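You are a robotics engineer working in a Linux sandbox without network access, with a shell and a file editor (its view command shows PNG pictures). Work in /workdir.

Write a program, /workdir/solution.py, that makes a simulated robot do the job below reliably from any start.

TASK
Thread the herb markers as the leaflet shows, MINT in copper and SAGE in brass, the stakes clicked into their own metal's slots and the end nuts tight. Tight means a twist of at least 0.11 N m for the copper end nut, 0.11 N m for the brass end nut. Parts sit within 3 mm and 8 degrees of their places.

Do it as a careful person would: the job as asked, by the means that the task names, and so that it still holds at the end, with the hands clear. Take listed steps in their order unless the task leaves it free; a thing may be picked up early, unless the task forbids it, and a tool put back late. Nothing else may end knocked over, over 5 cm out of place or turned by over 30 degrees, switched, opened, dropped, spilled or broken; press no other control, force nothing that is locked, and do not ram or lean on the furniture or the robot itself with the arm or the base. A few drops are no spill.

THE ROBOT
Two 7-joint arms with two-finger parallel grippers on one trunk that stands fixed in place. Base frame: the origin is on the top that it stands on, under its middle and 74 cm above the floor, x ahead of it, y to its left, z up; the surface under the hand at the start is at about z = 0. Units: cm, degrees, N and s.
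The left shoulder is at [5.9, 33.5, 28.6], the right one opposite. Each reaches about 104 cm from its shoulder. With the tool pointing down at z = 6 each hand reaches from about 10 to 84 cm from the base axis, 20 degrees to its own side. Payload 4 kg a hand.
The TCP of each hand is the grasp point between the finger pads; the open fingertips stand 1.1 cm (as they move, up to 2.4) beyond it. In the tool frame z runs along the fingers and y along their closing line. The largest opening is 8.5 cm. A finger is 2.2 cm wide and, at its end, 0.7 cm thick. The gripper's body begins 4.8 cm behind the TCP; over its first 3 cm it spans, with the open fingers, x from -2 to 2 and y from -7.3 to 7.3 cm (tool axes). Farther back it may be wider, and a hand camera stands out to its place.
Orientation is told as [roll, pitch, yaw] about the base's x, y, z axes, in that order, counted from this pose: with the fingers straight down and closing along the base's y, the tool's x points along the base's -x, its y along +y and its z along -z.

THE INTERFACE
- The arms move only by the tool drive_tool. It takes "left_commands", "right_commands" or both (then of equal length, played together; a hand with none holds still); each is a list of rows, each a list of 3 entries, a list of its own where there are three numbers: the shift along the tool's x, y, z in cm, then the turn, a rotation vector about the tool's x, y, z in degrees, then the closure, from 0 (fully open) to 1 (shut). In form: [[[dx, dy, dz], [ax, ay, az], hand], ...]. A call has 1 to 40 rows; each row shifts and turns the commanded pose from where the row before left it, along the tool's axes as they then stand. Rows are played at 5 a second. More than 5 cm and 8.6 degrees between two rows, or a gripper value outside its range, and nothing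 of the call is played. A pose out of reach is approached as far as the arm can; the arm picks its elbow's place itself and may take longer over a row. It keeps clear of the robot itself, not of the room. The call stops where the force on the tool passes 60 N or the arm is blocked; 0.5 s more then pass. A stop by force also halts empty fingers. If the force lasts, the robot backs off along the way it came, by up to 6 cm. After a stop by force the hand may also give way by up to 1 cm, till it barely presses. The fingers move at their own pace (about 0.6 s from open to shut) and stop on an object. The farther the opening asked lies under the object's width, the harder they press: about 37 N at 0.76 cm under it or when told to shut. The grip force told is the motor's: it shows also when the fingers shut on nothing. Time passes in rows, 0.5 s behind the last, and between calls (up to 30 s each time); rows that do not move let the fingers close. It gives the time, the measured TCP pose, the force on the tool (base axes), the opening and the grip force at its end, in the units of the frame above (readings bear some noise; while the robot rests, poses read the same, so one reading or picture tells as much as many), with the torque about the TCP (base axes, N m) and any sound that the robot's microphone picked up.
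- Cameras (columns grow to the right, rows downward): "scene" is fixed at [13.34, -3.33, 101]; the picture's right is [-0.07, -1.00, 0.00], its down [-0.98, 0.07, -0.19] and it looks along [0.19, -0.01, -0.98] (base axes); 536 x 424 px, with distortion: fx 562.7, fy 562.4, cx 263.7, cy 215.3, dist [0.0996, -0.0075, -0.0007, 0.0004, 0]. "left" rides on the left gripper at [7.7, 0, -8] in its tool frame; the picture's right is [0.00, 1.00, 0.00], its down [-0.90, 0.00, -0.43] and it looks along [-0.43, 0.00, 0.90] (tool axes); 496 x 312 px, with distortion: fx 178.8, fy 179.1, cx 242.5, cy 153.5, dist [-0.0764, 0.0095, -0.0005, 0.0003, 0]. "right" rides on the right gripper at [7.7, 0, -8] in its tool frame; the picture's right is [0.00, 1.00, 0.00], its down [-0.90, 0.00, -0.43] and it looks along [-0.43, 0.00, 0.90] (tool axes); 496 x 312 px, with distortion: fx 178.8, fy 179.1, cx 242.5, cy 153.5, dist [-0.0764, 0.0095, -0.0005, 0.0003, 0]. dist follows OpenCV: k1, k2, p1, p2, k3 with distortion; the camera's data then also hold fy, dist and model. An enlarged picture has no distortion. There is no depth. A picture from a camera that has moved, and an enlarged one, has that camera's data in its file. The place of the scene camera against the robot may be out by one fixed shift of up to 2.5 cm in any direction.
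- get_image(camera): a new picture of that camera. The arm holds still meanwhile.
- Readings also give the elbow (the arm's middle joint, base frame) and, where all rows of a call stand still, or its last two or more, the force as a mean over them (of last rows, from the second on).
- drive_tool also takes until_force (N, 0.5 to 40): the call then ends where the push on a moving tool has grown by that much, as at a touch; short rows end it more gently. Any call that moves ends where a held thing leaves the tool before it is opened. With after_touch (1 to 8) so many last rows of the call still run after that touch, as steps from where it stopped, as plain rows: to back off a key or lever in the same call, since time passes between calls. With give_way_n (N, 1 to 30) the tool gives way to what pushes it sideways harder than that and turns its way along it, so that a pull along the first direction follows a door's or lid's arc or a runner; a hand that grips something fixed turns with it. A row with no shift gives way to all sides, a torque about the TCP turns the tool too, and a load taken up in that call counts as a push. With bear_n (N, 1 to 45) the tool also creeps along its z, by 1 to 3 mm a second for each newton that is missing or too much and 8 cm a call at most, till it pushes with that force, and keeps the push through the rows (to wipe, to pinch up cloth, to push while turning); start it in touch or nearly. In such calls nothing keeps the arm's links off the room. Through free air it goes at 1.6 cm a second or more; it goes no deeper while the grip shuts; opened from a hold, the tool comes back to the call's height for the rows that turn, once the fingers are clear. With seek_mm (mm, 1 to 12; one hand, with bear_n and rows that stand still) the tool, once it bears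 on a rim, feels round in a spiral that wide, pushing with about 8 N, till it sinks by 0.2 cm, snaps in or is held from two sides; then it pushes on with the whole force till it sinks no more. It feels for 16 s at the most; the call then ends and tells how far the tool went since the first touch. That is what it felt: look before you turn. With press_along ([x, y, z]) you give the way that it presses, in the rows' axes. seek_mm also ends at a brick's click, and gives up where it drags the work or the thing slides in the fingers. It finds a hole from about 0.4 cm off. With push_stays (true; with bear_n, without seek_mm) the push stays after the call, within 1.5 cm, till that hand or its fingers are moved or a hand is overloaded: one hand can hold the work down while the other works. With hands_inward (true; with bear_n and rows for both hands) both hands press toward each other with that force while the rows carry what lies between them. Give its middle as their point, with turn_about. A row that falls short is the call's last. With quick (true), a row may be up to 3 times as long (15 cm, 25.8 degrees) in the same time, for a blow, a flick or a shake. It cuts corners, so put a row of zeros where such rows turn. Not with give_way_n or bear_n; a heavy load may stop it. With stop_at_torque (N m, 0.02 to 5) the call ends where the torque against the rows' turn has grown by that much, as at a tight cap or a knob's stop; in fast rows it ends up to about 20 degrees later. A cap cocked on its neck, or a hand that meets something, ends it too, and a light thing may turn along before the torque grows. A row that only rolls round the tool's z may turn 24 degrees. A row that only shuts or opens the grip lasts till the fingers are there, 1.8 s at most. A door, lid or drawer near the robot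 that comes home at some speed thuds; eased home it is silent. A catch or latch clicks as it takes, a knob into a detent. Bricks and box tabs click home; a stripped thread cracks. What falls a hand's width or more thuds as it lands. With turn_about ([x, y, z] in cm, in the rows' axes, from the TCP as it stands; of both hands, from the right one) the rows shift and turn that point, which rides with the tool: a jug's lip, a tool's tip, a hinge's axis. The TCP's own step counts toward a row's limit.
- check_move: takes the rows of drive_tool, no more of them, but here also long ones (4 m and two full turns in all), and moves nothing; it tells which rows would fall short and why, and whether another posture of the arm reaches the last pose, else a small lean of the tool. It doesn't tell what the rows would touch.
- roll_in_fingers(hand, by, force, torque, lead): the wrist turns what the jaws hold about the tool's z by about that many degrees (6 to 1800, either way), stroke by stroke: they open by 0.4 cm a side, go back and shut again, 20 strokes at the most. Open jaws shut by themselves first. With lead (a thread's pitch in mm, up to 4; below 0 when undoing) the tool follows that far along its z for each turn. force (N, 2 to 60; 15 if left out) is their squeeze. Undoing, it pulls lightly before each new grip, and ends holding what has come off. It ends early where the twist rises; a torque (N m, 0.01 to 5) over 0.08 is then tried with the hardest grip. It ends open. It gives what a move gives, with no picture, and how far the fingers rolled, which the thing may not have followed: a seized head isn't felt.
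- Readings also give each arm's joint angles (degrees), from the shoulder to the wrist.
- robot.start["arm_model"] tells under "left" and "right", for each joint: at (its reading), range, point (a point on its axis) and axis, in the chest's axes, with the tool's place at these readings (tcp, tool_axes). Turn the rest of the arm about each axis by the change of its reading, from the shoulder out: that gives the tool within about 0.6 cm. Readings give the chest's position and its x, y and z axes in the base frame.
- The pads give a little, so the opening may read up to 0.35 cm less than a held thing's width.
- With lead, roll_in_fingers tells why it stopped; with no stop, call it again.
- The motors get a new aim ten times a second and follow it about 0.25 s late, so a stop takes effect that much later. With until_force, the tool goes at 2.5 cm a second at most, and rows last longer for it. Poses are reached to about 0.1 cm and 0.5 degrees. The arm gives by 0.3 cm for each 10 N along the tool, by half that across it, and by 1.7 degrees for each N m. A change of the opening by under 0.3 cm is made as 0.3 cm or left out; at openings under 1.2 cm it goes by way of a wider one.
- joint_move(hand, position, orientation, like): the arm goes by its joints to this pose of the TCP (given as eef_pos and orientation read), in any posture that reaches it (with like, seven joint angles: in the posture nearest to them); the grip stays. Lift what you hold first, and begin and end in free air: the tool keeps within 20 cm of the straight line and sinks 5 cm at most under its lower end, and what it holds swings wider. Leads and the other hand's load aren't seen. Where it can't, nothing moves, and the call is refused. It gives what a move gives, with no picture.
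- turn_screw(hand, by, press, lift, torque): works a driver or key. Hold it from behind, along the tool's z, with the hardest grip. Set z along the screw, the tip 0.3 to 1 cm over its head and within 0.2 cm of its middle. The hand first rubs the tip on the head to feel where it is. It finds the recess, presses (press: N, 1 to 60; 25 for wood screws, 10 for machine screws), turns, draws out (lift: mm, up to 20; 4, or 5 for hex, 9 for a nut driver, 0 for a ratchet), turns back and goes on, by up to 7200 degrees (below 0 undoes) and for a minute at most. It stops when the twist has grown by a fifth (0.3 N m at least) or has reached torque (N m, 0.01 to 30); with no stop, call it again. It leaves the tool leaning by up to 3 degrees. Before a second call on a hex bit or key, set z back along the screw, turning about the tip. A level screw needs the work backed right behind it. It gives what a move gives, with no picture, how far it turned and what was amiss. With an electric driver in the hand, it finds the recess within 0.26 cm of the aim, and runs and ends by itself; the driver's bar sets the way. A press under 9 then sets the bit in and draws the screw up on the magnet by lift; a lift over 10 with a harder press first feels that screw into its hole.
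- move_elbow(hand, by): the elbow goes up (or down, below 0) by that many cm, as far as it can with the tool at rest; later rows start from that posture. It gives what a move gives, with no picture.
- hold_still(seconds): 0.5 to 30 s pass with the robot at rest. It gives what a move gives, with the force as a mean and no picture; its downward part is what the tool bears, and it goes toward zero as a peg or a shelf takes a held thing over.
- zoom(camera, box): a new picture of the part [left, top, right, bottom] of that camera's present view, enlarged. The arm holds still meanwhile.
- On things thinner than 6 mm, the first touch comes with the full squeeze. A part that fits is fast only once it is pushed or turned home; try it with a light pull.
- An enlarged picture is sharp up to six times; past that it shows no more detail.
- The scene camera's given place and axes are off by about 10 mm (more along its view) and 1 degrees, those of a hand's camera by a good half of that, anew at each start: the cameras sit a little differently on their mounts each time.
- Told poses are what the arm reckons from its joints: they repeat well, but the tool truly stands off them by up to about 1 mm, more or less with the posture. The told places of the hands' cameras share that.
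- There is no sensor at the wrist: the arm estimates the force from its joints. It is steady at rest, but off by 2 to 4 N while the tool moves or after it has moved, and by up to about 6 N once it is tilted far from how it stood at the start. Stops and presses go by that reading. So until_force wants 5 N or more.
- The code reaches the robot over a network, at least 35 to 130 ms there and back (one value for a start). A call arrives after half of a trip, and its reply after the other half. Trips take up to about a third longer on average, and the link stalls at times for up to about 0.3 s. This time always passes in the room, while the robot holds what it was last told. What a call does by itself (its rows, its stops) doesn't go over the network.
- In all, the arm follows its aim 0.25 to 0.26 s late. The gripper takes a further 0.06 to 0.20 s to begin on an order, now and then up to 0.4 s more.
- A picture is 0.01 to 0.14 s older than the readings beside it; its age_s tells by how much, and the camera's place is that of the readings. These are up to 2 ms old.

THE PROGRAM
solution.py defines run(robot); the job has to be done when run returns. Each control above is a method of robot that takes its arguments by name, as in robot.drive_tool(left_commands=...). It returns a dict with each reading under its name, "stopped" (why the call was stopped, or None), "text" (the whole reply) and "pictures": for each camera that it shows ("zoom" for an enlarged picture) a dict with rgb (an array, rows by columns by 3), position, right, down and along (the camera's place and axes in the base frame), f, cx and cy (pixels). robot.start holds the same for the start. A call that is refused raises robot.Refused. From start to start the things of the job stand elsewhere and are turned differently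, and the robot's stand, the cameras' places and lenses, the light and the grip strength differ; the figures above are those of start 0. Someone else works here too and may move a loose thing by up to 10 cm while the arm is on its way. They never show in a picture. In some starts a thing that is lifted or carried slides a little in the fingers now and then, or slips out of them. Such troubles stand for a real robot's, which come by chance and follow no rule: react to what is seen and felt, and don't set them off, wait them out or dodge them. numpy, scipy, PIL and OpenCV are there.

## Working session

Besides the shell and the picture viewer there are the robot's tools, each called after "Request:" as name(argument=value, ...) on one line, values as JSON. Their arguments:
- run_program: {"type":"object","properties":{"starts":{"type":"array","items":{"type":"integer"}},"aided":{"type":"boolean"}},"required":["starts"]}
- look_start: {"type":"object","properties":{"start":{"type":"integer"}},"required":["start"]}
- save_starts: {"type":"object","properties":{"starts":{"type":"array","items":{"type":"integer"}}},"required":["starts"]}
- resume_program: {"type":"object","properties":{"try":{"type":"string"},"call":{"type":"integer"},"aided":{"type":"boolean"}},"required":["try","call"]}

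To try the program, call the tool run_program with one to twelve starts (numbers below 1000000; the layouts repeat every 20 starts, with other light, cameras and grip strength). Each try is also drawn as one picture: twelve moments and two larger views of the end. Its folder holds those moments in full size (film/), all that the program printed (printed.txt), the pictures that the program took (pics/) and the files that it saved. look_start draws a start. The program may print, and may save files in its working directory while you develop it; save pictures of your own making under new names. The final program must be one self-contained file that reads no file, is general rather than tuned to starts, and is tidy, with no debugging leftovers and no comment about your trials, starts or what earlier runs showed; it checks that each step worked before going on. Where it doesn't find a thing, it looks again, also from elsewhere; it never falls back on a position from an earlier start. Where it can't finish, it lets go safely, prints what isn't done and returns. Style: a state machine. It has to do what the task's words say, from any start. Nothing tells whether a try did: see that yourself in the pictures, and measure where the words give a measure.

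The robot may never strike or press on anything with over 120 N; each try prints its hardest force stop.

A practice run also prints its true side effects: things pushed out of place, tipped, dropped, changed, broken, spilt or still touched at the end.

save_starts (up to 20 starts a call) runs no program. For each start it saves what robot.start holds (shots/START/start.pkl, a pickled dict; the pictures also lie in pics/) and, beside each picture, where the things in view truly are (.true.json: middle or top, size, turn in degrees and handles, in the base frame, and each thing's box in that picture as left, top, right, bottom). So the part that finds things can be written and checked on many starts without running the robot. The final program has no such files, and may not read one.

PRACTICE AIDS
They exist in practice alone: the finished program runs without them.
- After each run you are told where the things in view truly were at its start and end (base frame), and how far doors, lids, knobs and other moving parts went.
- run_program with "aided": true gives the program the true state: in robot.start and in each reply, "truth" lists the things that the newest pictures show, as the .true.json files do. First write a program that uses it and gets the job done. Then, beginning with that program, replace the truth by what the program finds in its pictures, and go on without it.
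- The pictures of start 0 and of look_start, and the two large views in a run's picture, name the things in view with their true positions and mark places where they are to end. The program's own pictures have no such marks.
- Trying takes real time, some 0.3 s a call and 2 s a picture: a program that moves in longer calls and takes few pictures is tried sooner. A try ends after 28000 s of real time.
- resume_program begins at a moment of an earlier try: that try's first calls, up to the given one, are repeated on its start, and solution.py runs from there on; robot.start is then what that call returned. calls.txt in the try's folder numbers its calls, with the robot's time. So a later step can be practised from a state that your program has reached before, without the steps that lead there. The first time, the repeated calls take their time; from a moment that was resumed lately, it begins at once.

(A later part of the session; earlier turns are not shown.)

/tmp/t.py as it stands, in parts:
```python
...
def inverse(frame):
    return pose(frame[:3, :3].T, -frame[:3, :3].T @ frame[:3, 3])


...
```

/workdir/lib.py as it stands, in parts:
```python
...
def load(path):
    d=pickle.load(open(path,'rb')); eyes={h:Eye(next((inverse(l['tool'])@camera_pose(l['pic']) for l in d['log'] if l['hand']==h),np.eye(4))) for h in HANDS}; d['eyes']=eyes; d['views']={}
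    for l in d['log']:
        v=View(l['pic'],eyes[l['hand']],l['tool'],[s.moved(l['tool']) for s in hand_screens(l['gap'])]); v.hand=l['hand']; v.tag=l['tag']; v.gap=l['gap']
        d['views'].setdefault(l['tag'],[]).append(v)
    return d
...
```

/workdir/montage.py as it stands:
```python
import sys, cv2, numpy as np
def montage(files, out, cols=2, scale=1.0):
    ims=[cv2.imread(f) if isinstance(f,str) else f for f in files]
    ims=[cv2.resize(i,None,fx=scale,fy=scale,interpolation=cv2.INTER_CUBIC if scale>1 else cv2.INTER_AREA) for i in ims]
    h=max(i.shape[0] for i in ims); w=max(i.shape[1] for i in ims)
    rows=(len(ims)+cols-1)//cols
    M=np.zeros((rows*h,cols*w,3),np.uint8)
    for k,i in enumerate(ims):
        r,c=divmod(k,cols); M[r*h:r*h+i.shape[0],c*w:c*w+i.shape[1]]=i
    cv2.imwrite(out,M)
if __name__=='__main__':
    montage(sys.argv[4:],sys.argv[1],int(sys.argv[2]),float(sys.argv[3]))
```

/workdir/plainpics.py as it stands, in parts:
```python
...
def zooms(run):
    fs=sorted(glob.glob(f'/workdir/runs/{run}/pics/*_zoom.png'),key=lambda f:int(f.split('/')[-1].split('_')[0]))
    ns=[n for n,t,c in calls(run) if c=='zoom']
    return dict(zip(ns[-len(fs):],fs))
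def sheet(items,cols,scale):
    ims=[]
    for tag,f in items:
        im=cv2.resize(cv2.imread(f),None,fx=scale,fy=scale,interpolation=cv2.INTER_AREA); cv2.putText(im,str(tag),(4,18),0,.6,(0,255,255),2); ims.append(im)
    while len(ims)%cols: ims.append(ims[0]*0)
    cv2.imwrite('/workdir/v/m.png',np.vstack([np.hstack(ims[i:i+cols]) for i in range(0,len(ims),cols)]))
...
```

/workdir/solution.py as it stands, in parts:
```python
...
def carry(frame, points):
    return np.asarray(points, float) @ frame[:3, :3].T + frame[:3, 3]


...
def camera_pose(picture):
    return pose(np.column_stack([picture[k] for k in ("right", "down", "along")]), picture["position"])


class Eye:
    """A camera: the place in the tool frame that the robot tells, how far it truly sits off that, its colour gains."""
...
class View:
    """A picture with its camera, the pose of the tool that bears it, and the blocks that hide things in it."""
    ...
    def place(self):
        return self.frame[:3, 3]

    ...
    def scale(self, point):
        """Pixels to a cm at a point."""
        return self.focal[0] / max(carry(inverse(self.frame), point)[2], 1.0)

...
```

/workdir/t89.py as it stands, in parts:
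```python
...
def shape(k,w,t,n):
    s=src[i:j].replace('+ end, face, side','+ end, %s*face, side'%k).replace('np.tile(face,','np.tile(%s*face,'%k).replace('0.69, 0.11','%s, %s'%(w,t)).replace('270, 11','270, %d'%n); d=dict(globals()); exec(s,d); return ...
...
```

```bash
cd /workdir && cat dev/m_job.py
```

```text
# ---------------------------------------------------------------- the job

Step = collections.namedtuple("Step", "metal kind")
Twist = collections.namedtuple("Twist", "kind frame angle")
STEPS = [Step(metal, None) for metal in WORDS] + [Step(metal, GLASS_BEAD) for metal in WORDS]
STEPS += [Step(metal, CUBES[WORDS[metal][-layer]]) for layer in (1, 2, 3, 4) for metal in ("brass", "copper")]
STEPS += [Step(metal, NUTS[metal]) for metal in WORDS]

OVERVIEWS = np.array([(30, 23, 0), (30, -23, 0), (31, 0, 0), (21, 12, 0), (21, -12, 0), (43, 14, 0), (43, -14, 0),
                      (24, 34, 0), (24, -38, 0), (42, 34, 0), (42, -38, 0)], float)
CALIBRATION_VIEWS = ((-45, 0, 7), (-135, 0, -7), (-180, 25, 0), (-225, 0, 7), (-90, -20, -7), (0, 20, 0), (45, 0, -7))
OVER_RODS = JIG_TOP + ROD_TIP + 6.5
TOUCH, HARDEST_PUSH = 6.0, 50.0
NUT_TORQUE, NUT_PITCH, NUT_TURN, NUT_STROKE = 0.17, 0.8, 1600, 90
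DRAG_PER_LAYER, JIG_LEEWAY = 0.7, 1.5
IN_LINE, SQUARE_ENOUGH, ASKEW = 3.0, 4.0, 8.0
MOST_SETBACKS, MOST_TWISTS = 12, 6

State = enum.Enum("State", "SURVEY CALIBRATE NEXT_STEP SEARCH FIND_STAKE PICK_STAKE HAND_OVER INSERT PRESS "
                           "RETAKE FIND_PART PICK_PART SET_DOWN THREAD START_NUT TIGHTEN CHECK SQUARE RECOVER "
                           "WITHDRAW END")


class Hold:
    """What the working hand holds: the thing's pose in the tool frame and its width between the pads."""

    def __init__(self, frame, width):
        self.frame, self.width = frame, width


class Job:
    """A state machine: each state is the method of the same name, which gives the state that follows."""

    def __init__(self, robot):
        self.rig = Rig(robot)
        self.bench = Bench(self.rig)
        self.steps = list(STEPS)
        self.overviews, self.wide_views = [], list(self.rig.lenses.values())
        self.uncalibrated = list(HANDS)
        self.hand, self.hold, self.spot = HANDS[0], None, None
        self.ways_out, self.askew = {}, {}
        self.last_seen = self.on_rod = self.twist = None
        self.placed = self.tight = False
        self.setbacks = self.searches = self.misses = self.checks = self.turned = self.twists = 0
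        self.failed = State.SURVEY

    def run(self, state=State.SURVEY):
        while state is not State.END:
            try:
                state = getattr(self, state.name.lower())()
            except Setback as setback:
                print(f"{state.name}: {setback}")
                self.setbacks += 1
                self.failed = self.failed if state is State.RECOVER else state
                state = State.END if self.setbacks > MOST_SETBACKS + 3 else State.RECOVER
        for step in self.steps:
            print(f"Not done: {self.describe(step)}")
        for kind in itertools.chain(*self.askew.values()):
            print(f"Not done: {kind.name} square to the jig")

    @staticmethod
    def describe(step):
        return f"{step.kind.name} on the {step.metal} stake" if step.kind else f"{step.metal} stake in its slot"

    @property
    def step(self):
        return self.steps[0]

    @property
    def finding(self):
        return State.FIND_PART if self.step.kind else State.FIND_STAKE

    @property
    def lowest_on_stake(self):
        """How far down over a stake the TCP can go before the palm meets the rod or the nut on it."""
        return JIG_TOP + ROD_TIP + 1.5 * (self.step.kind.shape is NUT) + PALM + 0.35

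    def head_start(self, layer):
        """How far a cube is set against the way that tightening the nut will drag it round."""
        return 0 if self.turned else DRAG_PER_LAYER * layer

    def hand_for(self, place):
        return "left" if place[1] > self.bench.jig[1, 3] / 2 else "right"

    def with_either_hand(self, action):
        """Does something with the working hand; where that cannot reach, the other one takes over."""
        try:
            return action()
        except OutOfReach:
            self.rig.park(self.hand)
            self.hand = OTHER[self.hand]
            return action()

    # --- holding

    def take_hold(self, frame, width):
        self.hold = Hold(frame, width)
        self.rig.loads[self.hand] = np.array([[*frame[:3, 3], 1.3]]) if self.step.kind else stake_balls(frame)

    def end_hold(self):
        self.rig.loads[self.hand], self.hold = NO_LOAD, None

    def held_pose(self):
        return self.rig.tool(self.hand) @ self.hold.frame

    def slipped_out(self):
        return self.rig.gap(self.hand) < 0.55 * self.hold.width

    def check_hold(self):
        if self.hold and self.slipped_out():
            raise Setback("it has slipped out of the fingers")

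    def measure_hold(self, leeway=0.07):
        """Looks at how a part or a hanging stake sits in the fingers; tells whether it was to be seen."""
        self.check_hold()
        frame, kind = self.held_pose(), self.step.kind
        if kind:
            found = in_fingers(kind, frame, self.rig.look(self.hand, frame[:3, 3], 2.0), leeway)
        else:
            found = hanging_stake(frame, self.rig.look(self.hand, carry(frame, np.outer((-BLADE, 2), Z)), 1.0))
        if found is not None:
            self.take_hold(inverse(self.rig.tool(self.hand)) @ found, self.hold.width)
        return found is not None

    def has_slid(self, shift, angle):
        """Looks at a held part; tells whether it has moved in the fingers by more than so much."""
        held = self.hold.frame
        self.measure_hold()
        return np.linalg.norm((held - self.hold.frame)[:3, 3]) > shift or turn_between(held, self.hold.frame) > angle

    def carry_to(self, goal, posture):
        self.rig.travel(self.hand, goal, posture)
        self.check_hold()

    def routing(self):
        """The state that deals with what is held."""
        if self.misses >= 2:
            return State.SET_DOWN
        if not self.step.kind:
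            if angle_between(self.hold.frame[:3, 2], -Z) < 25:
                return State.INSERT
            return State.HAND_OVER if rod_grasps(self.hold.frame) else State.SET_DOWN
        return State.THREAD if readiness(self.step.kind, self.hold.frame, self.hold.width) <= 1 else State.SET_DOWN

    # --- close quarters

    def mark_way_out(self, hand, direction, goal):
        self.ways_out[hand] = (direction, goal[:3, 3] @ direction)

    def come_out(self, hand):
        """Takes a hand back from close quarters into free air. If that fails, the next try goes along the fingers."""
        if hand in self.ways_out:
            (direction, level), here = self.ways_out[hand], self.rig.aims[hand]
            if angle_between(-here[:3, 2], direction) > 19:
                self.mark_way_out(hand, -here[:3, 2], here @ pose(place=-APPROACH * Z))
            self.rig.go(hand, shifted(here, direction * max(level - here[:3, 3] @ direction, 0)), 2.0)
            del self.ways_out[hand]

    def feel_to(self, hand, goal, step, slack=0.0):
        """A slow move that ends at a touch; tells whether it came within the slack of its goal."""
        arrived = self.rig.glide(hand, goal, step, until_force=TOUCH)
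        return arrived or np.linalg.norm(self.rig.tool(hand)[:3, 3] - goal[:3, 3]) < slack

    def pick_up(self, plan, tool):
        """Comes down on a thing as planned and shuts the fingers on it."""
        rig, hand = self.rig, self.hand
        self.mark_way_out(hand, Z, shifted(tool, LIFT * Z))
        rig.go(hand, tool @ pose(place=-2.4 * Z))
        if not self.feel_to(hand, tool, 0.5, 0.2):
            raise Setback("the fingers met something on their way down")
        if not min(plan.width, 1.8) - 0.3 < rig.grip(hand, 0) < plan.width + 0.3:
            raise Setback("the fingers did not close on it")
        self.take_hold(plan.held, plan.width)

    def close_on_rod(self, hand):
        if abs(self.rig.grip(hand, 0) - ROD_WIDTH) > 0.2:
            raise Setback("the fingers did not close on the rod")

    def ease_in(self, level, may_feel=True):
        """Gets what is held past a rim and under a height by bearing on it and, where it sticks, by feeling round."""
        rig, hand, sticks = self.rig, self.hand, 0
        self.check_hold()
        while sticks < (2 if may_feel else 1) and self.held_pose()[2, 3] > level:
            before, down = self.held_pose()[2, 3], rig.tool(hand)[:3, :3].T @ -Z
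            search = {"seek_mm": 4} if sticks else {}
            rig.drive(hand, rig.rest_rows(hand, 10), bear_n=8, press_along=down.tolist(), **search)
            rig.aims[hand] = rig.tool(hand)
            self.check_hold()
            sticks = sticks + 1 if self.held_pose()[2, 3] > before - 0.3 else 0
        return self.held_pose()[2, 3] <= level

    def mark_placed(self):
        """From here on the thing counts as being on its rod or in its slot, till a check shows otherwise."""
        self.placed, self.checks = True, 0
        self.bench.stacks.setdefault(self.step.metal, [])
        self.bench.publish()
        self.mark_way_out(self.hand, Z, pose(place=Z * OVER_RODS))

    def leave_on_rod(self):
        """Lets go of what has been put in its place and lifts the hand off the rod."""
        self.mark_placed()
        self.rig.grip(self.hand, 3.0)
        self.end_hold()
        self.come_out(self.hand)
        return State.CHECK

    # --- looking

    def look_at_jig(self):
        """Looks at the jig past what the hand holds; gives how far it has moved, or None if it is not seen."""
        for spare in (1, 12):
            view = self.rig.look(self.hand, carry(self.bench.jig, JIG_CORNERS), spare)
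            view.screens += self.rig.load_blocks(self.hand)
            moved = self.bench.track_jig(view)
            if moved is not None:
                return moved
        return None

    def look_at_stack(self, points, spare):
        view, stack = self.rig.look(self.hand, points, spare), self.rig.things.get(self.step.metal, [])
        view.screens = [screen for screen in view.screens if screen not in stack]
        return view

    def find_jig(self):
        """Looks for the jig from high over the place where it last stood."""
        self.bench.track_jig(self.overview(self.bench.jig[:3, 3] * (1, 1, 0))[1])

    def check_jig(self):
        """Looks at the jig, if need be from elsewhere, so that the next moves go by where it stands now."""
        rig, hand, moved = self.rig, self.hand, self.look_at_jig()
        if moved is None:
            here, posture = rig.aims[hand], rig.joints(hand)
            rig.take_vantage(hand, self.bench.jig[:3, 3], 30, shunned=[here])
            moved = self.look_at_jig()
            if moved is not None and moved <= JIG_LEEWAY:
                self.carry_to(here, posture)
        if moved is None or moved > JIG_LEEWAY:
            raise Setback("the jig is not where it was")

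    def overview(self, middle):
        hand = "left" if middle[1] >= 0 else "right"
        tool = self.rig.viewpoint(middle, 45, 0, 11)
        self.rig.park(OTHER[hand])
        if not self.rig.reaches(hand, [tool]) or self.rig.hand_room(hand, tool)[0] < 2:
            tool = self.rig.take_vantage(hand, middle, 40, 11)[0]
        else:
            self.rig.travel(hand, tool)
        corners = grid((-21, 21), (-30, 30), [0.0]) @ turn(Z, heading(tool[:3, 0])).T
        return hand, self.rig.look(hand, middle + corners)

    def look_in_stereo(self, points, spare, shunned=()):
        second = self.with_either_hand(
            lambda: self.rig.take_vantage(self.hand, np.mean(points, axis=0), 21, 0, (-7, 7), shunned))[1]
        views = [self.rig.look(self.hand, points, spare)]
        self.rig.go(self.hand, second)
        return views + [self.rig.look(self.hand, points, spare)]

    # --- states: getting to know the bench

    def survey(self):
        for middle in OVERVIEWS[len(self.overviews):max(len(self.overviews) + 1, 3)]:
            hand, view = self.overview(middle)
            self.overviews.append(view)
            self.wide_views.append(self.rig.look_round(hand))
        self.bench.find_fixtures(self.overviews, self.wide_views)
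        return State.CALIBRATE

    def calibrate(self):
        rig, bench, hand, views = self.rig, self.bench, self.uncalibrated[0], []
        rig.park(OTHER[hand])
        rig.screens = bench.leaflet
        for yaw, lean, aside in CALIBRATION_VIEWS:
            tool = rig.viewpoint(bench.jig[:3, 3], 20, yaw + 15 * rig.arms[hand].side + 20 * self.setbacks, lean, aside)
            if len(views) < 6 and rig.hand_room(hand, tool)[0] > 2 and rig.reaches(hand, [tool]):
                rig.travel(hand, tool)
                views.append(rig.look(hand, carry(bench.jig, JIG_CORNERS), 1.5))
        jig = settle_eye(views, bench.jig)
        if jig is None:
            self.find_jig()
            raise Setback("the views of the jig do not agree")
        self.uncalibrated.pop(0)
        bench.jig = copper_first(jig, views)
        bench.publish()
        if self.uncalibrated:
            return State.CALIBRATE
        bench.find_surroundings(self.overviews, self.wide_views)
        for view, middle in zip(self.overviews, OVERVIEWS):
            view.screens += rig.screens
            bench.take_in(view, middle, ON_RAILS)
        return State.NEXT_STEP

    def next_step(self):
        self.setbacks = self.searches = self.misses = self.turned = self.twists = 0
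        self.last_seen, self.placed, self.tight = None, False, False
        return self.finding if self.steps else State.WITHDRAW

    def search(self):
        """Takes another overview, beginning where the thing was last seen."""
        middles = list(OVERVIEWS)
        if self.last_seen is not None:
            last = np.clip(self.last_seen, (20, -36, 0), (44, 32, 0))
            middles = [last] + sorted(middles, key=lambda middle: np.linalg.norm(middle - last))
        if self.searches >= len(middles):
            print(f"Nothing is to be found for: {self.describe(self.step)}")
            return State.WITHDRAW
        middle, self.searches = middles[self.searches], self.searches + 1
        view = self.overview(middle)[1]
        if view.frames(carry(self.bench.jig, JIG_CORNERS)).all():
            self.bench.track_jig(view)
        self.bench.track_boards(view)
        self.bench.take_in(view, middle, 1.5)
        return self.finding

    # --- states: the stakes

    def find_stake(self):
        metal, bench = self.step.metal, self.bench
        if metal not in bench.stakes:
            return State.SEARCH
        guess = bench.stakes[metal]
        self.hand, self.last_seen = self.hand_for(guess[:3, 3]), guess[:3, 3]
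        crosswise = [pose(downward(heading(guess[:3, 2]) + yaw)) for yaw in (90, -90)]
        views = self.look_in_stereo(carry(guess, STAKE_ENDS), 2.0, crosswise)
        bench.note_stake(metal, locate_stake(metal, guess, views))
        return State.PICK_STAKE if metal in bench.stakes else State.SEARCH

    def pick_stake(self):
        rig, metal = self.rig, self.step.metal
        stake, self.searches = self.bench.stakes[metal], 0
< truncated lines 332-411 >
...    spare = self.held_pose()[2, 3] - JIG_TOP - 0.7
        if spare > 0:
            self.feel_to(hand, shifted(rig.aims[hand], -spare * Z), 0.5)
            self.ease_in(JIG_TOP + 1.1)
        aim = rig.aims[hand]
        for _ in range(30):
            clicked, aim = "snap" in rig.sounds or "click" in rig.sounds, shifted(aim, -0.3 * Z)
            rig.glide(hand, aim, 0.15)
            if clicked or rig.state["stopped"] or rig.force(hand)[2] > HARDEST_PUSH:
                break
            rig.aims[hand] = aim
        if not rig.state["stopped"]:
            rig.aims[hand] = aim
            rig.glide(hand, rig.tool(hand))
        return self.leave_on_rod()

    def retake(self):
        """Takes hold of the rod of a stake that stands in its slot but is not home."""
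        self.misses += 1
        height = self.on_rod[2, 3] + ROD_TIP + PALM + 0.6
        self.come_round(heading(self.bench.jig[:3, 0]) + np.array([0, 180]), height, [])
        self.close_on_rod(self.hand)
        self.take_hold(inverse(self.rig.tool(self.hand)) @ self.on_rod, ROD_WIDTH)
        self.rig.sounds = ""
        return State.PRESS

    # --- states: the small parts

    def find_part(self):
        spot = self.bench.likeliest(self.step.kind, self.searches / 3)
        if spot is None:
            return State.SEARCH
        self.spot, self.hand = spot, self.hand_for(spot.place)
        if spot.kind is self.step.kind:
            return State.PICK_PART
        spot.looks.append(self.rig.tool(self.hand))
        views = self.look_in_stereo([spot.place], 2.0, spot.looks[:-1])
        spot.looks[-1] = views[0].tool
        self.bench.identify(spot, views)
        if spot.kind is None and not self.searches:
            self.last_seen = spot.place
            return State.SEARCH
        return State.FIND_PART

    def pick_part(self):
        rig, spot, kind = self.rig, self.spot, self.step.kind
        self.last_seen, self.searches, plans = spot.place, 0, []
        for hand in (self.hand, OTHER[self.hand]):
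            if not plans or plans[0][0].cost > 11:
                rig.park(OTHER[hand])
                plans += [(plan, hand) for plan in [plan_grasp(rig, hand, spot)] if plan]
        spot.kind, spot.looks = None, []
        if not plans:
            raise Setback(f"there is no way to grasp the {kind.name}")
        plan, hand = min(plans, key=lambda pair: pair[0].cost)
        self.hand = hand
        spot.grasps.append(plan.tool)
        rig.park(OTHER[hand])
        rig.grip(hand, plan.opening)
        rig.travel(hand, plan.hover, plan.posture)
        seen = follow(kind, spot.frame, rig.look(hand, spot.place, 2.2))
        if seen is None:
            raise Setback(f"the {kind.name} is not where it was")
        tool = (seen @ inverse(spot.frame) if kind.letter else pose(place=seen[:3, 3] - spot.place)) @ plan.tool
        self.pick_up(plan, tool)
        self.bench.remove(spot)
        self.measure_hold(0.4)
        self.come_out(hand)
        return self.routing()

    def put_down(self):
        rig, hand, kind = self.rig, self.hand, self.step.kind
        for _ in range(3):
            (above, tool), posture = plan_set_down(rig, self.bench, hand, kind, self.hold.frame, self.hold.width)
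            self.carry_to(above, posture)
            if not (kind and self.has_slid(0.15, 6)):
                break
        self.mark_way_out(hand, Z, above)
        rig.go(hand, shifted(tool, 2 * Z))
        self.lower_and_let_go(tool)

    def lower_and_let_go(self, tool):
        rig, hand = self.rig, self.hand
        self.feel_to(hand, tool, 0.4)
        self.last_seen = self.held_pose()[:3, 3]
        if not self.step.kind:
            self.bench.note_stake(self.step.metal, self.held_pose())
        self.mark_way_out(hand, Z, shifted(rig.aims[hand], LIFT * Z))
        rig.grip(hand, self.hold.width + 1.4)
        self.end_hold()
        self.come_out(hand)

    def set_down(self):
        """Puts the thing on the table, to take it anew with a better grasp."""
        self.put_down()
        kind, self.misses = self.step.kind, 0
        if kind:
            self.bench.add(Spot(self.last_seen, turn(Z, kind.hue)[:2, 0] * kind.strength))
        self.setbacks += 0.5
        return self.finding if self.setbacks < MOST_SETBACKS else State.WITHDRAW

    def thread(self):
        rig, bench, hand, (metal, kind) = self.rig, self.bench, self.hand, self.step
        rig.park(OTHER[hand])

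        def tool_for(yaw, bottom):
            spin = turn(Z, yaw + self.head_start(len(bench.stacks[metal])))
            part = bench.seat(metal) @ pose(spin, Z * (bottom + kind.half))
            return part @ inverse(kind.righted(self.hold.frame, -Z))

        def lowest():
            return max(bench.stack_height(metal) + 0.1, ROD_TIP + PALM + 0.35 - self.hold.frame[2, 3] - kind.half)

        options = []
        for yaw in range(0, 360, 90 if kind.letter else 30):
            tools = [tool_for(yaw, bottom) for bottom in (ROD_TIP + 3, lowest())]
            room = rig.hand_room(hand, tools, 3.0, but=(metal,), load=NO_LOAD).min()
            cost = max(2 - room, 0) if room > 0.3 else np.inf
            if kind.shape is NUT:
                posture = rig.posture(hand, tools)[0]
                cost += np.inf if posture is None else 4 - rig.arms[hand].wrist_room(posture) / 90
            options.append((cost, tools, yaw))
        tools, posture, yaw = rig.choose(hand, options)
        self.carry_to(tools[0], posture)
        self.check_jig()
        if self.has_slid(0.08, 2) and kind.shape is NUT or self.routing() is not State.THREAD:
            return State.SET_DOWN
        self.mark_way_out(hand, Z, tools[0])
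        self.misses += 1
        rig.go(hand, tool_for(yaw, ROD_TIP + 1.2))
        rig.go(hand, rig.corrected(hand, tool_for(yaw, ROD_TIP + 0.5)))
        self.feel_to(hand, shifted(rig.aims[hand], -1.7 * Z), 0.2)
        on_tip, (least, most) = JIG_TOP + ROD_TIP + kind.half, (0.2, 0.8) if kind.shape is NUT else (0.9, np.inf)
        may_feel = kind.shape is not NUT or self.setbacks > 3
        if not self.ease_in(on_tip - least, may_feel) or self.held_pose()[2, 3] < on_tip - most:
            raise Setback(f"the {kind.name} did not find the rod")
        if kind.shape is NUT:
            return State.START_NUT
        self.feel_to(hand, shifted(rig.aims[hand], Z * (JIG_TOP + lowest() + kind.half - self.held_pose()[2, 3])), 0.5)
        return self.leave_on_rod()

    def start_nut(self):
        """Gives the nut its first turn without letting go of it."""
        rig, hand = self.rig, self.hand
        self.mark_placed()
        down = rig.tool(hand)[:3, :3].T @ -Z
        count = int(np.clip((rig.arms[hand].wrist_room(rig.joints(hand)) - 15) // 8, 1, 40))
        rig.drive(hand, [[[0.0] * 3, (8 * down).tolist(), 1.0]] * count, turn_about=self.hold.frame[:3, 3].tolist(),
                  bear_n=5, press_along=down.tolist())
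        rig.aims[hand] = rig.tool(hand)
        return self.leave_on_rod()

    def come_round(self, yaws, height, twists):
        """Lowers the open fingers round the top part of the stack, at a yaw from which the hand can twist so far."""
        rig, hand, metal, options = self.rig, self.hand, self.step.metal, []
        place = self.bench.seat(metal)[:2, 3]
        for yaw in yaws:
            tools = [pose(downward(yaw), (*place, OVER_RODS))]
            tools += [pose(downward(yaw + twist), (*place, height)) for twist in (0, *twists)]
            if rig.hand_room(hand, tools, 3.4, but=(metal,)).min() > 0.3:
                options.append((0, tools))
        (above, around, *_), posture = rig.choose(hand, options)
        rig.grip(hand, 3.4)
        rig.travel(hand, above, posture)
        self.check_jig()
        around[:2, 3] = self.bench.seat(metal)[:2, 3]
        self.mark_way_out(hand, Z, above)
        if not self.feel_to(hand, around, 0.5, 0.3):
            raise Setback("the fingers met something on their way down the stake")

    def tighten(self):
        """Screws the nut down, centring the hand anew for each stroke. If it seems tight early, it is tried again."""
        rig, hand = self.rig, self.hand
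        self.misses += 1
        height = JIG_TOP + self.bench.stack_height(self.step.metal) + 0.6 + fingertip(1.7)
        self.come_round(range(0, 360, 30), height, (-NUT_STROKE / 2, -NUT_STROKE))
        centred, stuck = rig.aims[hand], False
        for _ in range(2 * NUT_TURN // NUT_STROKE):
            reply = rig.call("roll_in_fingers", hand=hand, by=NUT_STROKE, force=15, torque=NUT_TORQUE, lead=NUT_PITCH)
            rig.aims[hand] = rig.tool(hand)
            self.turned += reply["fingers rolled"]
            was_stuck, stuck = stuck, "torque asked" in str(reply["stopped"])
            if stuck and (was_stuck or self.turned > NUT_TURN):
                self.tight = True
                return self.leave_on_rod()
            rig.go(hand, centred)
        raise Setback("the nut does not come tight")

    def look_at_cubes(self):
        """The twist to square for each cube that shows on the stake, from the bottom up."""
        metal, twists = self.step.metal, []
        kinds, seat = self.bench.stacks[metal] + [self.step.kind], self.bench.seat(metal)
        halves = np.array([kind.half for kind in kinds])
        middles = np.outer(COLLAR + 2 * np.cumsum(halves) - halves, Z)
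        view = self.look_at_stack(carry(seat, middles[1:5]), 2.0)
        for layer, kind in enumerate(kinds[1:5], 1):
            place = seat @ pose(turn(Z, self.head_start(layer)), middles[layer])
            spin = spin_on_rod(kind.letter, place, view)
            if spin is not None:
                twists.append(Twist(kind, place @ pose(turn(Z, spin)), -spin))
        self.askew[metal] = [twist.kind for twist in twists if abs(twist.angle) > ASKEW]
        return twists

    def twists_needed(self, cubes):
        """What to turn, last first. Loose cubes are put in line with the lowest one; tight ones only turn together."""
        if self.turned:
            middle = np.mean([extreme([cube.angle for cube in cubes], default=0) for extreme in (min, max)])
            return [cubes[-1]._replace(angle=middle)] if abs(middle) > SQUARE_ENOUGH else []
        cubes = [cube for cube in cubes if cube.frame[2, 3] + 0.5 > self.lowest_on_stake - fingertip(1.8)]
        cubes = list(itertools.dropwhile(lambda cube: abs(cube.angle) < SQUARE_ENOUGH, cubes))
        steps = [upper._replace(angle=wrap(heading(lower.frame[:3, 0]) - heading(upper.frame[:3, 0]), 90))
                 for lower, upper in zip(cubes, cubes[1:])]
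        return cubes[:1] + [step for step in steps if abs(step.angle) > IN_LINE]

    def needs_squaring(self):
        """Looks at the cubes and picks the one to turn next, if any."""
        twists = self.twists_needed(self.look_at_cubes())
        self.twist = twists[-1] if twists and self.twists < MOST_TWISTS else None
        return self.twist is not None

    def square(self):
        """Turns a cube with those above it; unless the nut bears on them, they are lifted off those below."""
        rig, hand, (_, cube, angle) = self.rig, self.hand, self.twist
        self.twists, self.tight = self.twists + 1, False
        height = max(cube[2, 3] + fingertip(1.8) - 0.5, self.lowest_on_stake)
        self.come_round(heading(cube[:3, 0]) + np.arange(0, 360, 90), height, [angle])
        rig.grip(hand, 1.6)
        taken, turned = rig.aims[hand], rig.aims[hand] @ pose(turn(Z, -angle))
        lifted = [] if self.turned else [shifted(tool, 0.2 * Z) for tool in (taken, turned)]
        for goal in lifted + [turned]:
            rig.go(hand, goal)
        return self.leave_on_rod()

    def check(self):
        """Looks, from another side each time, whether the thing sits in its place."""
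        rig, bench, hand, (metal, kind) = self.rig, self.bench, self.hand, self.step
        self.checks += 1
        in_stack = pose(place=Z * (bench.stack_height(metal) + kind.half if kind else 0))
        here, aside = rig.aims[hand], rig.aims[hand] @ pose(place=6 * X)
        if self.checks == 1 and rig.line_room(hand, here, aside) > 1.5 and rig.reaches(hand, [here, aside]):
            rig.go(hand, aside)
        else:
            rig.take_vantage(hand, (bench.seat(metal) @ in_stack)[:3, 3] + Z, 24, -25, shunned=[here])
        if self.look_at_jig() is None and self.checks == 2:
            self.find_jig()
            return State.CHECK
        place = bench.seat(metal) @ in_stack
        self.on_rod = on_axis(kind, place, self.look_at_stack(place[:3, 3], 2.5))
        if self.on_rod is not None and kind in NUTS.values() and not self.tight:
            return State.SQUARE if self.needs_squaring() else State.TIGHTEN
        if self.on_rod is None or abs(self.on_rod[2, 3] - place[2, 3]) > 0.25:
            if self.checks < 4:
                return State.CHECK
            if self.on_rod is not None and self.misses < 4 and (self.tight or not kind):
                return State.TIGHTEN if kind else State.RETAKE
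            self.placed = self.tight = False
            if not kind:
                bench.stacks.pop(metal, None)
                bench.publish()
            raise Setback(f"not to be seen: {self.describe(self.step)}")
        if kind and kind is not GLASS_BEAD and self.needs_squaring():
            return State.SQUARE
        if kind:
            bench.stacks[metal].append(kind)
            bench.publish()
        self.steps.pop(0)
        return State.NEXT_STEP

    # --- states: when something has gone wrong, and the end

    def recover(self):
        rig = self.rig
        if self.hold and (self.placed or self.slipped_out()):
            self.last_seen, self.searches = self.held_pose()[:3, 3], 0
            self.end_hold()
            if np.linalg.norm((self.last_seen - self.bench.seat(self.step.metal)[:3, 3])[:2]) < 3:
                self.mark_placed()
        for hand in list(self.ways_out):
            rig.aims[hand] = rig.tool(hand)
            if rig.gap(hand) < 2.4 and not (self.hold and self.hand == hand):
                rig.grip(hand, 2.8)
            self.come_out(hand)
        if self.setbacks >= MOST_SETBACKS or not self.steps:
            return State.WITHDRAW
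        if self.uncalibrated:
            return self.failed
        if self.hold:
            return self.routing()
        if self.placed:
            self.checks = max(self.checks, 1)
            return State.CHECK
        return State.SEARCH

    def withdraw(self):
        """Puts down what is still held and takes both hands clear."""
        if self.hold and self.failed is State.WITHDRAW:
            lowest = place_balls(self.rig.aims[self.hand], self.rig.loads[self.hand])[..., 2].min()
            self.lower_and_let_go(shifted(self.rig.aims[self.hand], (0.9 - lowest) * Z))
        elif self.hold:
            self.put_down()
        for hand in HANDS:
            self.rig.park(hand)
        return State.END


def run(robot):
    Job(robot).run()
```

```bash
cd /workdir && cat > t130.py <<'E'
from lib import *
import json, plainpics
run='054_start205'
Zs=plainpics.zooms(run)
P=np.array([38.6,36.9,1.0])
items=[]
for n,f in Zs.items():
    if n<330: continue
    j=json.load(open(f[:-4]+'.json')); j['rgb']=cv2.imread(f)[...,::-1].copy()
    T=camera_pose(j); v=View(j,Eye(np.eye(4)),T,[])
    q=carry(inverse(v.frame),P)
    if q[2]<=0: continue
    uv=q[:2]/q[2]*v.focal+v.centre
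    h,w=v.rgb.shape[:2]
    if 0<uv[0]<w and 0<uv[1]<h:
        print(n,uv.round(),round(float(v.scale(P)),1),v.place.round(1))
        im=cv2.imread(f); cv2.circle(im,tuple(int(a) for a in uv),int(2*v.scale(P)),(0,255,0),1); cv2.imwrite(f'/tmp/z_{n}.png',im); items.append((n,f'/tmp/z_{n}.png'))
plainpics.sheet(items[:12],3,1.0)
E
python3 t130.py; grep -n "class Bench" -A175 solution.py | sed -n 1,230p
```

```text
350 [277. 273.] 6.4 [23.5 31.9 44.8]
366 [265. 271.] 6.4 [23.8 34.  44.8]
369 [339. 233.] 6.6 [29.9 22.9 44.8]
377 [247. 210.] 6.7 [42.2 33.8 39.8]
384 [404. 291.] 6.3 [20.8 11.9 44.9]
398 [494. 228.] 6.7 [30.9 -0.  44.9]
1486:class Bench:
1487-    """The things on the table; it tells the rig what is in the way of its arms and cameras."""
1488-
1489-    def __init__(self, rig):
1490-        self.rig, self.jig, self.leaflet, self.back_wall, self.cloths = rig, None, [], [], []
1491-        self.boards, self.stakes, self.stacks, self.spots = {}, {}, {}, []
1492-        rig.things = {"workspace": WORKSPACE, "unknown": [UNKNOWN]}
1493-
1494-    def seat(self, metal):
1495-        return self.jig @ pose(place=(SLOT_OFFSET if metal == "copper" else -SLOT_OFFSET, 0, 0))
1496-
1497-    def stack_height(self, metal):
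1498-        return COLLAR + sum(2 * kind.half for kind in self.stacks[metal])
1499-
1500-    def board_blocks(self, spare=0.0):
1501-        return [Block.between((-x - spare, -y - spare, -5), (x + spare, y + spare, 0), self.boards[side])
1502-                for side, (x, y) in BOARD_HALVES.items()]
1503-
1504-    def publish(self):
1505-        rails = [Block.between((x - 0.7, -1.3, 0), (x + 0.7, 8.7, 1.9), self.boards["right"]) for x in (4.5, -5.0)]
1506-        jig = [Block.between((-8.15, -3.35, -JIG_TOP), (8.15, 3.35, 0), self.jig),
1507-               Block.between((-9, -4.7, -JIG_TOP), (9, 4.7, 0.6 - JIG_TOP), self.jig)]
1508-        things = {"workspace": WORKSPACE + self.back_wall, "boards": self.board_blocks(0.25), "rails": rails,
1509-                  "jig": jig, "leaflet": self.leaflet, "cloths": self.cloths}
1510-        things.update({spot: [spot.block()] for spot in self.spots})
1511-        for metal, frame in self.stakes.items():
1512-            things[metal] = [Block.between((-0.7, -0.1, -BLADE), (0.7, 0.1, 0), frame, 0.2),
1513-                             Block.between((0, 0, 0), (0, 0, ROD_TIP), frame, 0.45),
1514-                             Block(frame @ pose(place=Z * COLLAR / 2), (0, 0, 0), 1.2)]
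1515-        for metal in self.stacks:
1516-            things[metal] = [Block.between((0, 0, 0), (0, 0, ROD_TIP - 0.2), self.seat(metal), 0.3),
1517-                             Block.between((-1, -1, 0), (1, 1, self.stack_height(metal)), self.seat(metal))]
1518-        self.rig.things = things
1519-        self.rig.screens = [Block.between((-7.9, -3.1, -JIG_TOP), (7.9, 3.1, -0.15), self.jig), *self.leaflet,
1520-                            *(block for metal in self.stacks for block in things[metal])]
1521-
1522-    def edge_distance(self, points):
1523-        """How far points lie outside the nearer board, seen from above."""
1524-        flat = np.asarray(points) * (1, 1, 0) - 2.5 * Z
1525-        return np.min([block.distance(flat) for block in self.board_blocks()], axis=0)
1526-
1527-    def floors(self, point):
1528-        """The heights of what a part at this place may lie on."""
1529-        if point[2] > JIG_TOP:
1530-            return [JIG_TOP]
1531-        outside = self.edge_distance(point)
1532-        return [0.0] if outside > 1.7 else [BOARD_TOP] if outside < -0.6 else [0.0, BOARD_TOP]
1533-
1534-    # --- taking in pictures
1535-
1536-    def find_fixtures(self, overviews, wide_views):
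1537-        jig, share = find_level(JIG, overviews, (8, -35), (60, 35), JIG_TOP, np.arange(0, 180, 3))
1538-        if share < 0.65:
1539-            raise Setback("the jig is not to be seen")
1540-        self.jig = copper_first(jig, overviews)
1541-        if not self.find_surroundings(overviews, wide_views):
1542-            raise Setback("a board or the leaflet is not to be seen")
1543-
1544-    def find_surroundings(self, overviews, wide_views):
1545-        """Finds the boards, the leaflet and the cloths; tells whether they were to be seen."""
1546-        boards = {side: find_board(side, overviews) for side in HANDS}
1547-        leaflet, contrast = find_leaflet(wide_views)
1548-        if min(share for _, share in boards.values()) < 0.6 or contrast < 0.08:
1549-            return False
1550-        for eye in self.rig.eyes.values():
1551-            balance_white(eye, overviews + wide_views, leaflet)
1552-        self.boards = {side: frame for side, (frame, _) in boards.items()}
1553-        self.leaflet = [Block.between((0, -21, 0), (20, 21, 30.6), leaflet, 0.5)]
1554-        self.back_wall = [Block.between((leaflet[0, 3] + 18, -150, 0), (150, 150, 150))]
1555-        self.publish()
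1556-        self.cloths = [Heaps(overviews + wide_views, self.rig.screens + self.board_blocks())]
1557-        self.publish()
1558-        return True
1559-
1560-    def track_jig(self, view):
1561-        """Follows the jig in a new picture; gives how far a corner of it has moved, or None if it is not seen."""
1562-        jig, share = jig_near(self.jig, view)
1563-        if share < JIG_MATCH:
1564-            stacks, view = [block for metal in self.stacks for block in self.rig.things[metal]], copy.copy(view)
1565-            view.screens = [screen for screen in view.screens if screen not in stacks]
1566-            middle, yaws = self.jig[:2, 3], heading(self.jig[:3, 0]) + np.arange(-90, 90, 3)
1567-            rough, rough_share = find_level(JIG, [view], middle - 22, middle + 22, JIG_TOP, yaws)
1568-            view.screens += [block.moved(rough @ inverse(self.jig)) for block in stacks]
1569-            jig, share = jig_near(rough, view)
1570-            if rough_share < (0.65 if share < JIG_MATCH else 0.4):
1571-                return None
1572-        moved = np.linalg.norm(carry(jig, JIG_CORNERS) - carry(self.jig, JIG_CORNERS), axis=1).max()
1573-        self.jig = jig
1574-        self.publish()
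1575-        return moved
1576-
1577-    def track_boards(self, view):
1578-        for side, (x, y) in BOARD_HALVES.items():
1579-            if view.shows(carry(self.boards[side], grid((-x, 0, x), (-y, 0, y), [0]))).mean() > 0.7:
1580-                frame, share = find_board(side, [view])
1581-                if share > 0.7:
1582-                    self.boards[side] = frame
1583-
1584-    def note_stake(self, metal, frame):
1585-        """Takes down where a loose stake lies; with no pose, its place is not known any more."""
1586-        self.stakes.pop(metal, None)
1587-        if frame is not None:
1588-            self.stakes[metal] = frame
1589-        self.publish()
1590-
1591-    def take_in(self, view, middle, stake_height):
1592-        """Brings the loose things up to date from an overview round a place."""
1593-        low, high = np.maximum(middle[:2] - 32, LOW), np.minimum(middle[:2] + 32, HIGH)
1594-        for metal in (metal for metal in WORDS if metal not in self.stacks):
1595-            known, found = self.stakes.get(metal), stake_in(view, metal, low, high, stake_height)
1596-            if known is None:
1597-                self.note_stake(metal, found)
1598-            elif found is None:
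1599-                self.note_stake(metal, None if view.shows(carry(known, STAKE_LINE)).all() else known)
1600-            elif np.abs(carry(found, STAKE_ENDS) - carry(known, STAKE_ENDS)).max() > 2:
1601-                self.note_stake(metal, found)
1602-        solid = self.rig.blocks(but=("workspace", "boards", *self.spots))
1603-        fresh = []
1604-        for place, colour, contrast in spots_in(view, low, high, 1.6):
1605-            floor = max(self.floors(place))
1606-            place = place + (view.place - place) * (floor + 1.2 - place[2]) / (view.place[2] - place[2]) - 0.3 * Z
1607-            if min(block.distance(place + 0.6 * Z) for block in solid) > 0.45:
1608-                fresh.append(Spot(place, tint_of(colour), contrast))
1609-        for place, colour, _ in spots_in(view, self.jig[:2, 3] - 12, self.jig[:2, 3] + 12, JIG_TOP + 0.9):
1610-            x, y, _ = np.abs(carry(inverse(self.jig), place))
1611-            if x < 7.5 and y < 2.8 and np.hypot(x - SLOT_OFFSET, y) > 1.7:
1612-                fresh.append(Spot(place, tint_of(colour), 0.0))
1613-        kept = []
1614-        for spot in self.spots:
1615-            twins = [new for new in fresh if np.linalg.norm(new.place - spot.place) < 1.3]
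1616-            slanted = angle_between(view.place - spot.place, Z) > 24
1617-            if twins and np.linalg.norm(twins[0].tint - spot.tint) < 0.25:
1618-                fresh = [new for new in fresh if new not in twins]
1619-                spot.faintness = min(spot.faintness, twins[0].faintness)
1620-                kept.append(spot)
1621-            elif not view.shows(spot.place + grid((-2, 0, 2), (-2, 0, 2), [0])).all():
1622-                kept.append(spot)
1623-            elif slanted and np.linalg.norm(tint_at([view], spot.place + 0.3 * Z) - spot.tint) < 0.3:
1624-                kept.append(spot)
1625-        lying = [block for metal in self.stakes for block in self.rig.things[metal]]
1626-        self.spots = [spot for spot in kept + fresh if all(block.distance(spot.place + Z) > 1.5 for block in lying)]
1627-        self.publish()
1628-
1629-    def likeliest(self, kind, patience):
1630-        """The spot to try for a kind of part; with more patience, less likely ones are looked at, and more often."""
1631-        known = [spot for spot in self.spots if spot.kind is kind]
1632-        if known:
1633-            return min(known, key=lambda spot: len(spot.grasps))
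1634-        open_spots = [spot for spot in self.spots if spot.doubt(kind) < 2.3 + patience]
1635-        return min(open_spots, key=lambda spot: spot.doubt(kind), default=None)
1636-
1637-    def identify(self, spot, views):
1638-        floors = self.floors(spot.place)
1639-        found = recognise(views, spot.place, spot.tint, floors)
1640-        solid = [block for name in ("jig", *self.stacks) for block in self.rig.things[name]]
1641-        if found and min(block.distance(found[1][:3, 3]) for block in solid) > 0.45:
1642-            spot.kind, frame, level = found
1643-            depth = spot.kind.depth(frame[2, :3])
1644-            if level:
1645-                frame[2, 3] = min(floors, key=lambda floor: abs(floor + depth - frame[2, 3] - 0.1)) + depth
1646-            spot.frame, spot.place = spot.kind.righted(frame, Z), frame[:3, 3]
1647-            self.spots = [other for other in self.spots
1648-                          if other is spot or np.linalg.norm(other.place - spot.place) > 2.0]
1649-            self.publish()
1650-
1651-    def add(self, spot):
1652-        self.spots.append(spot)
1653-        self.publish()
1654-
1655-    def remove(self, spot):
1656-        self.spots = [other for other in self.spots if other is not spot]
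1657-        self.publish()
1658-
1659-    def free_places(self, near):
1660-        """Places where a part can be put down and picked up again from straight above, with their costs."""
1661-        places = grid(np.arange(14, 50, 2.0), np.arange(-42, 43, 2.0), [0.0])
```

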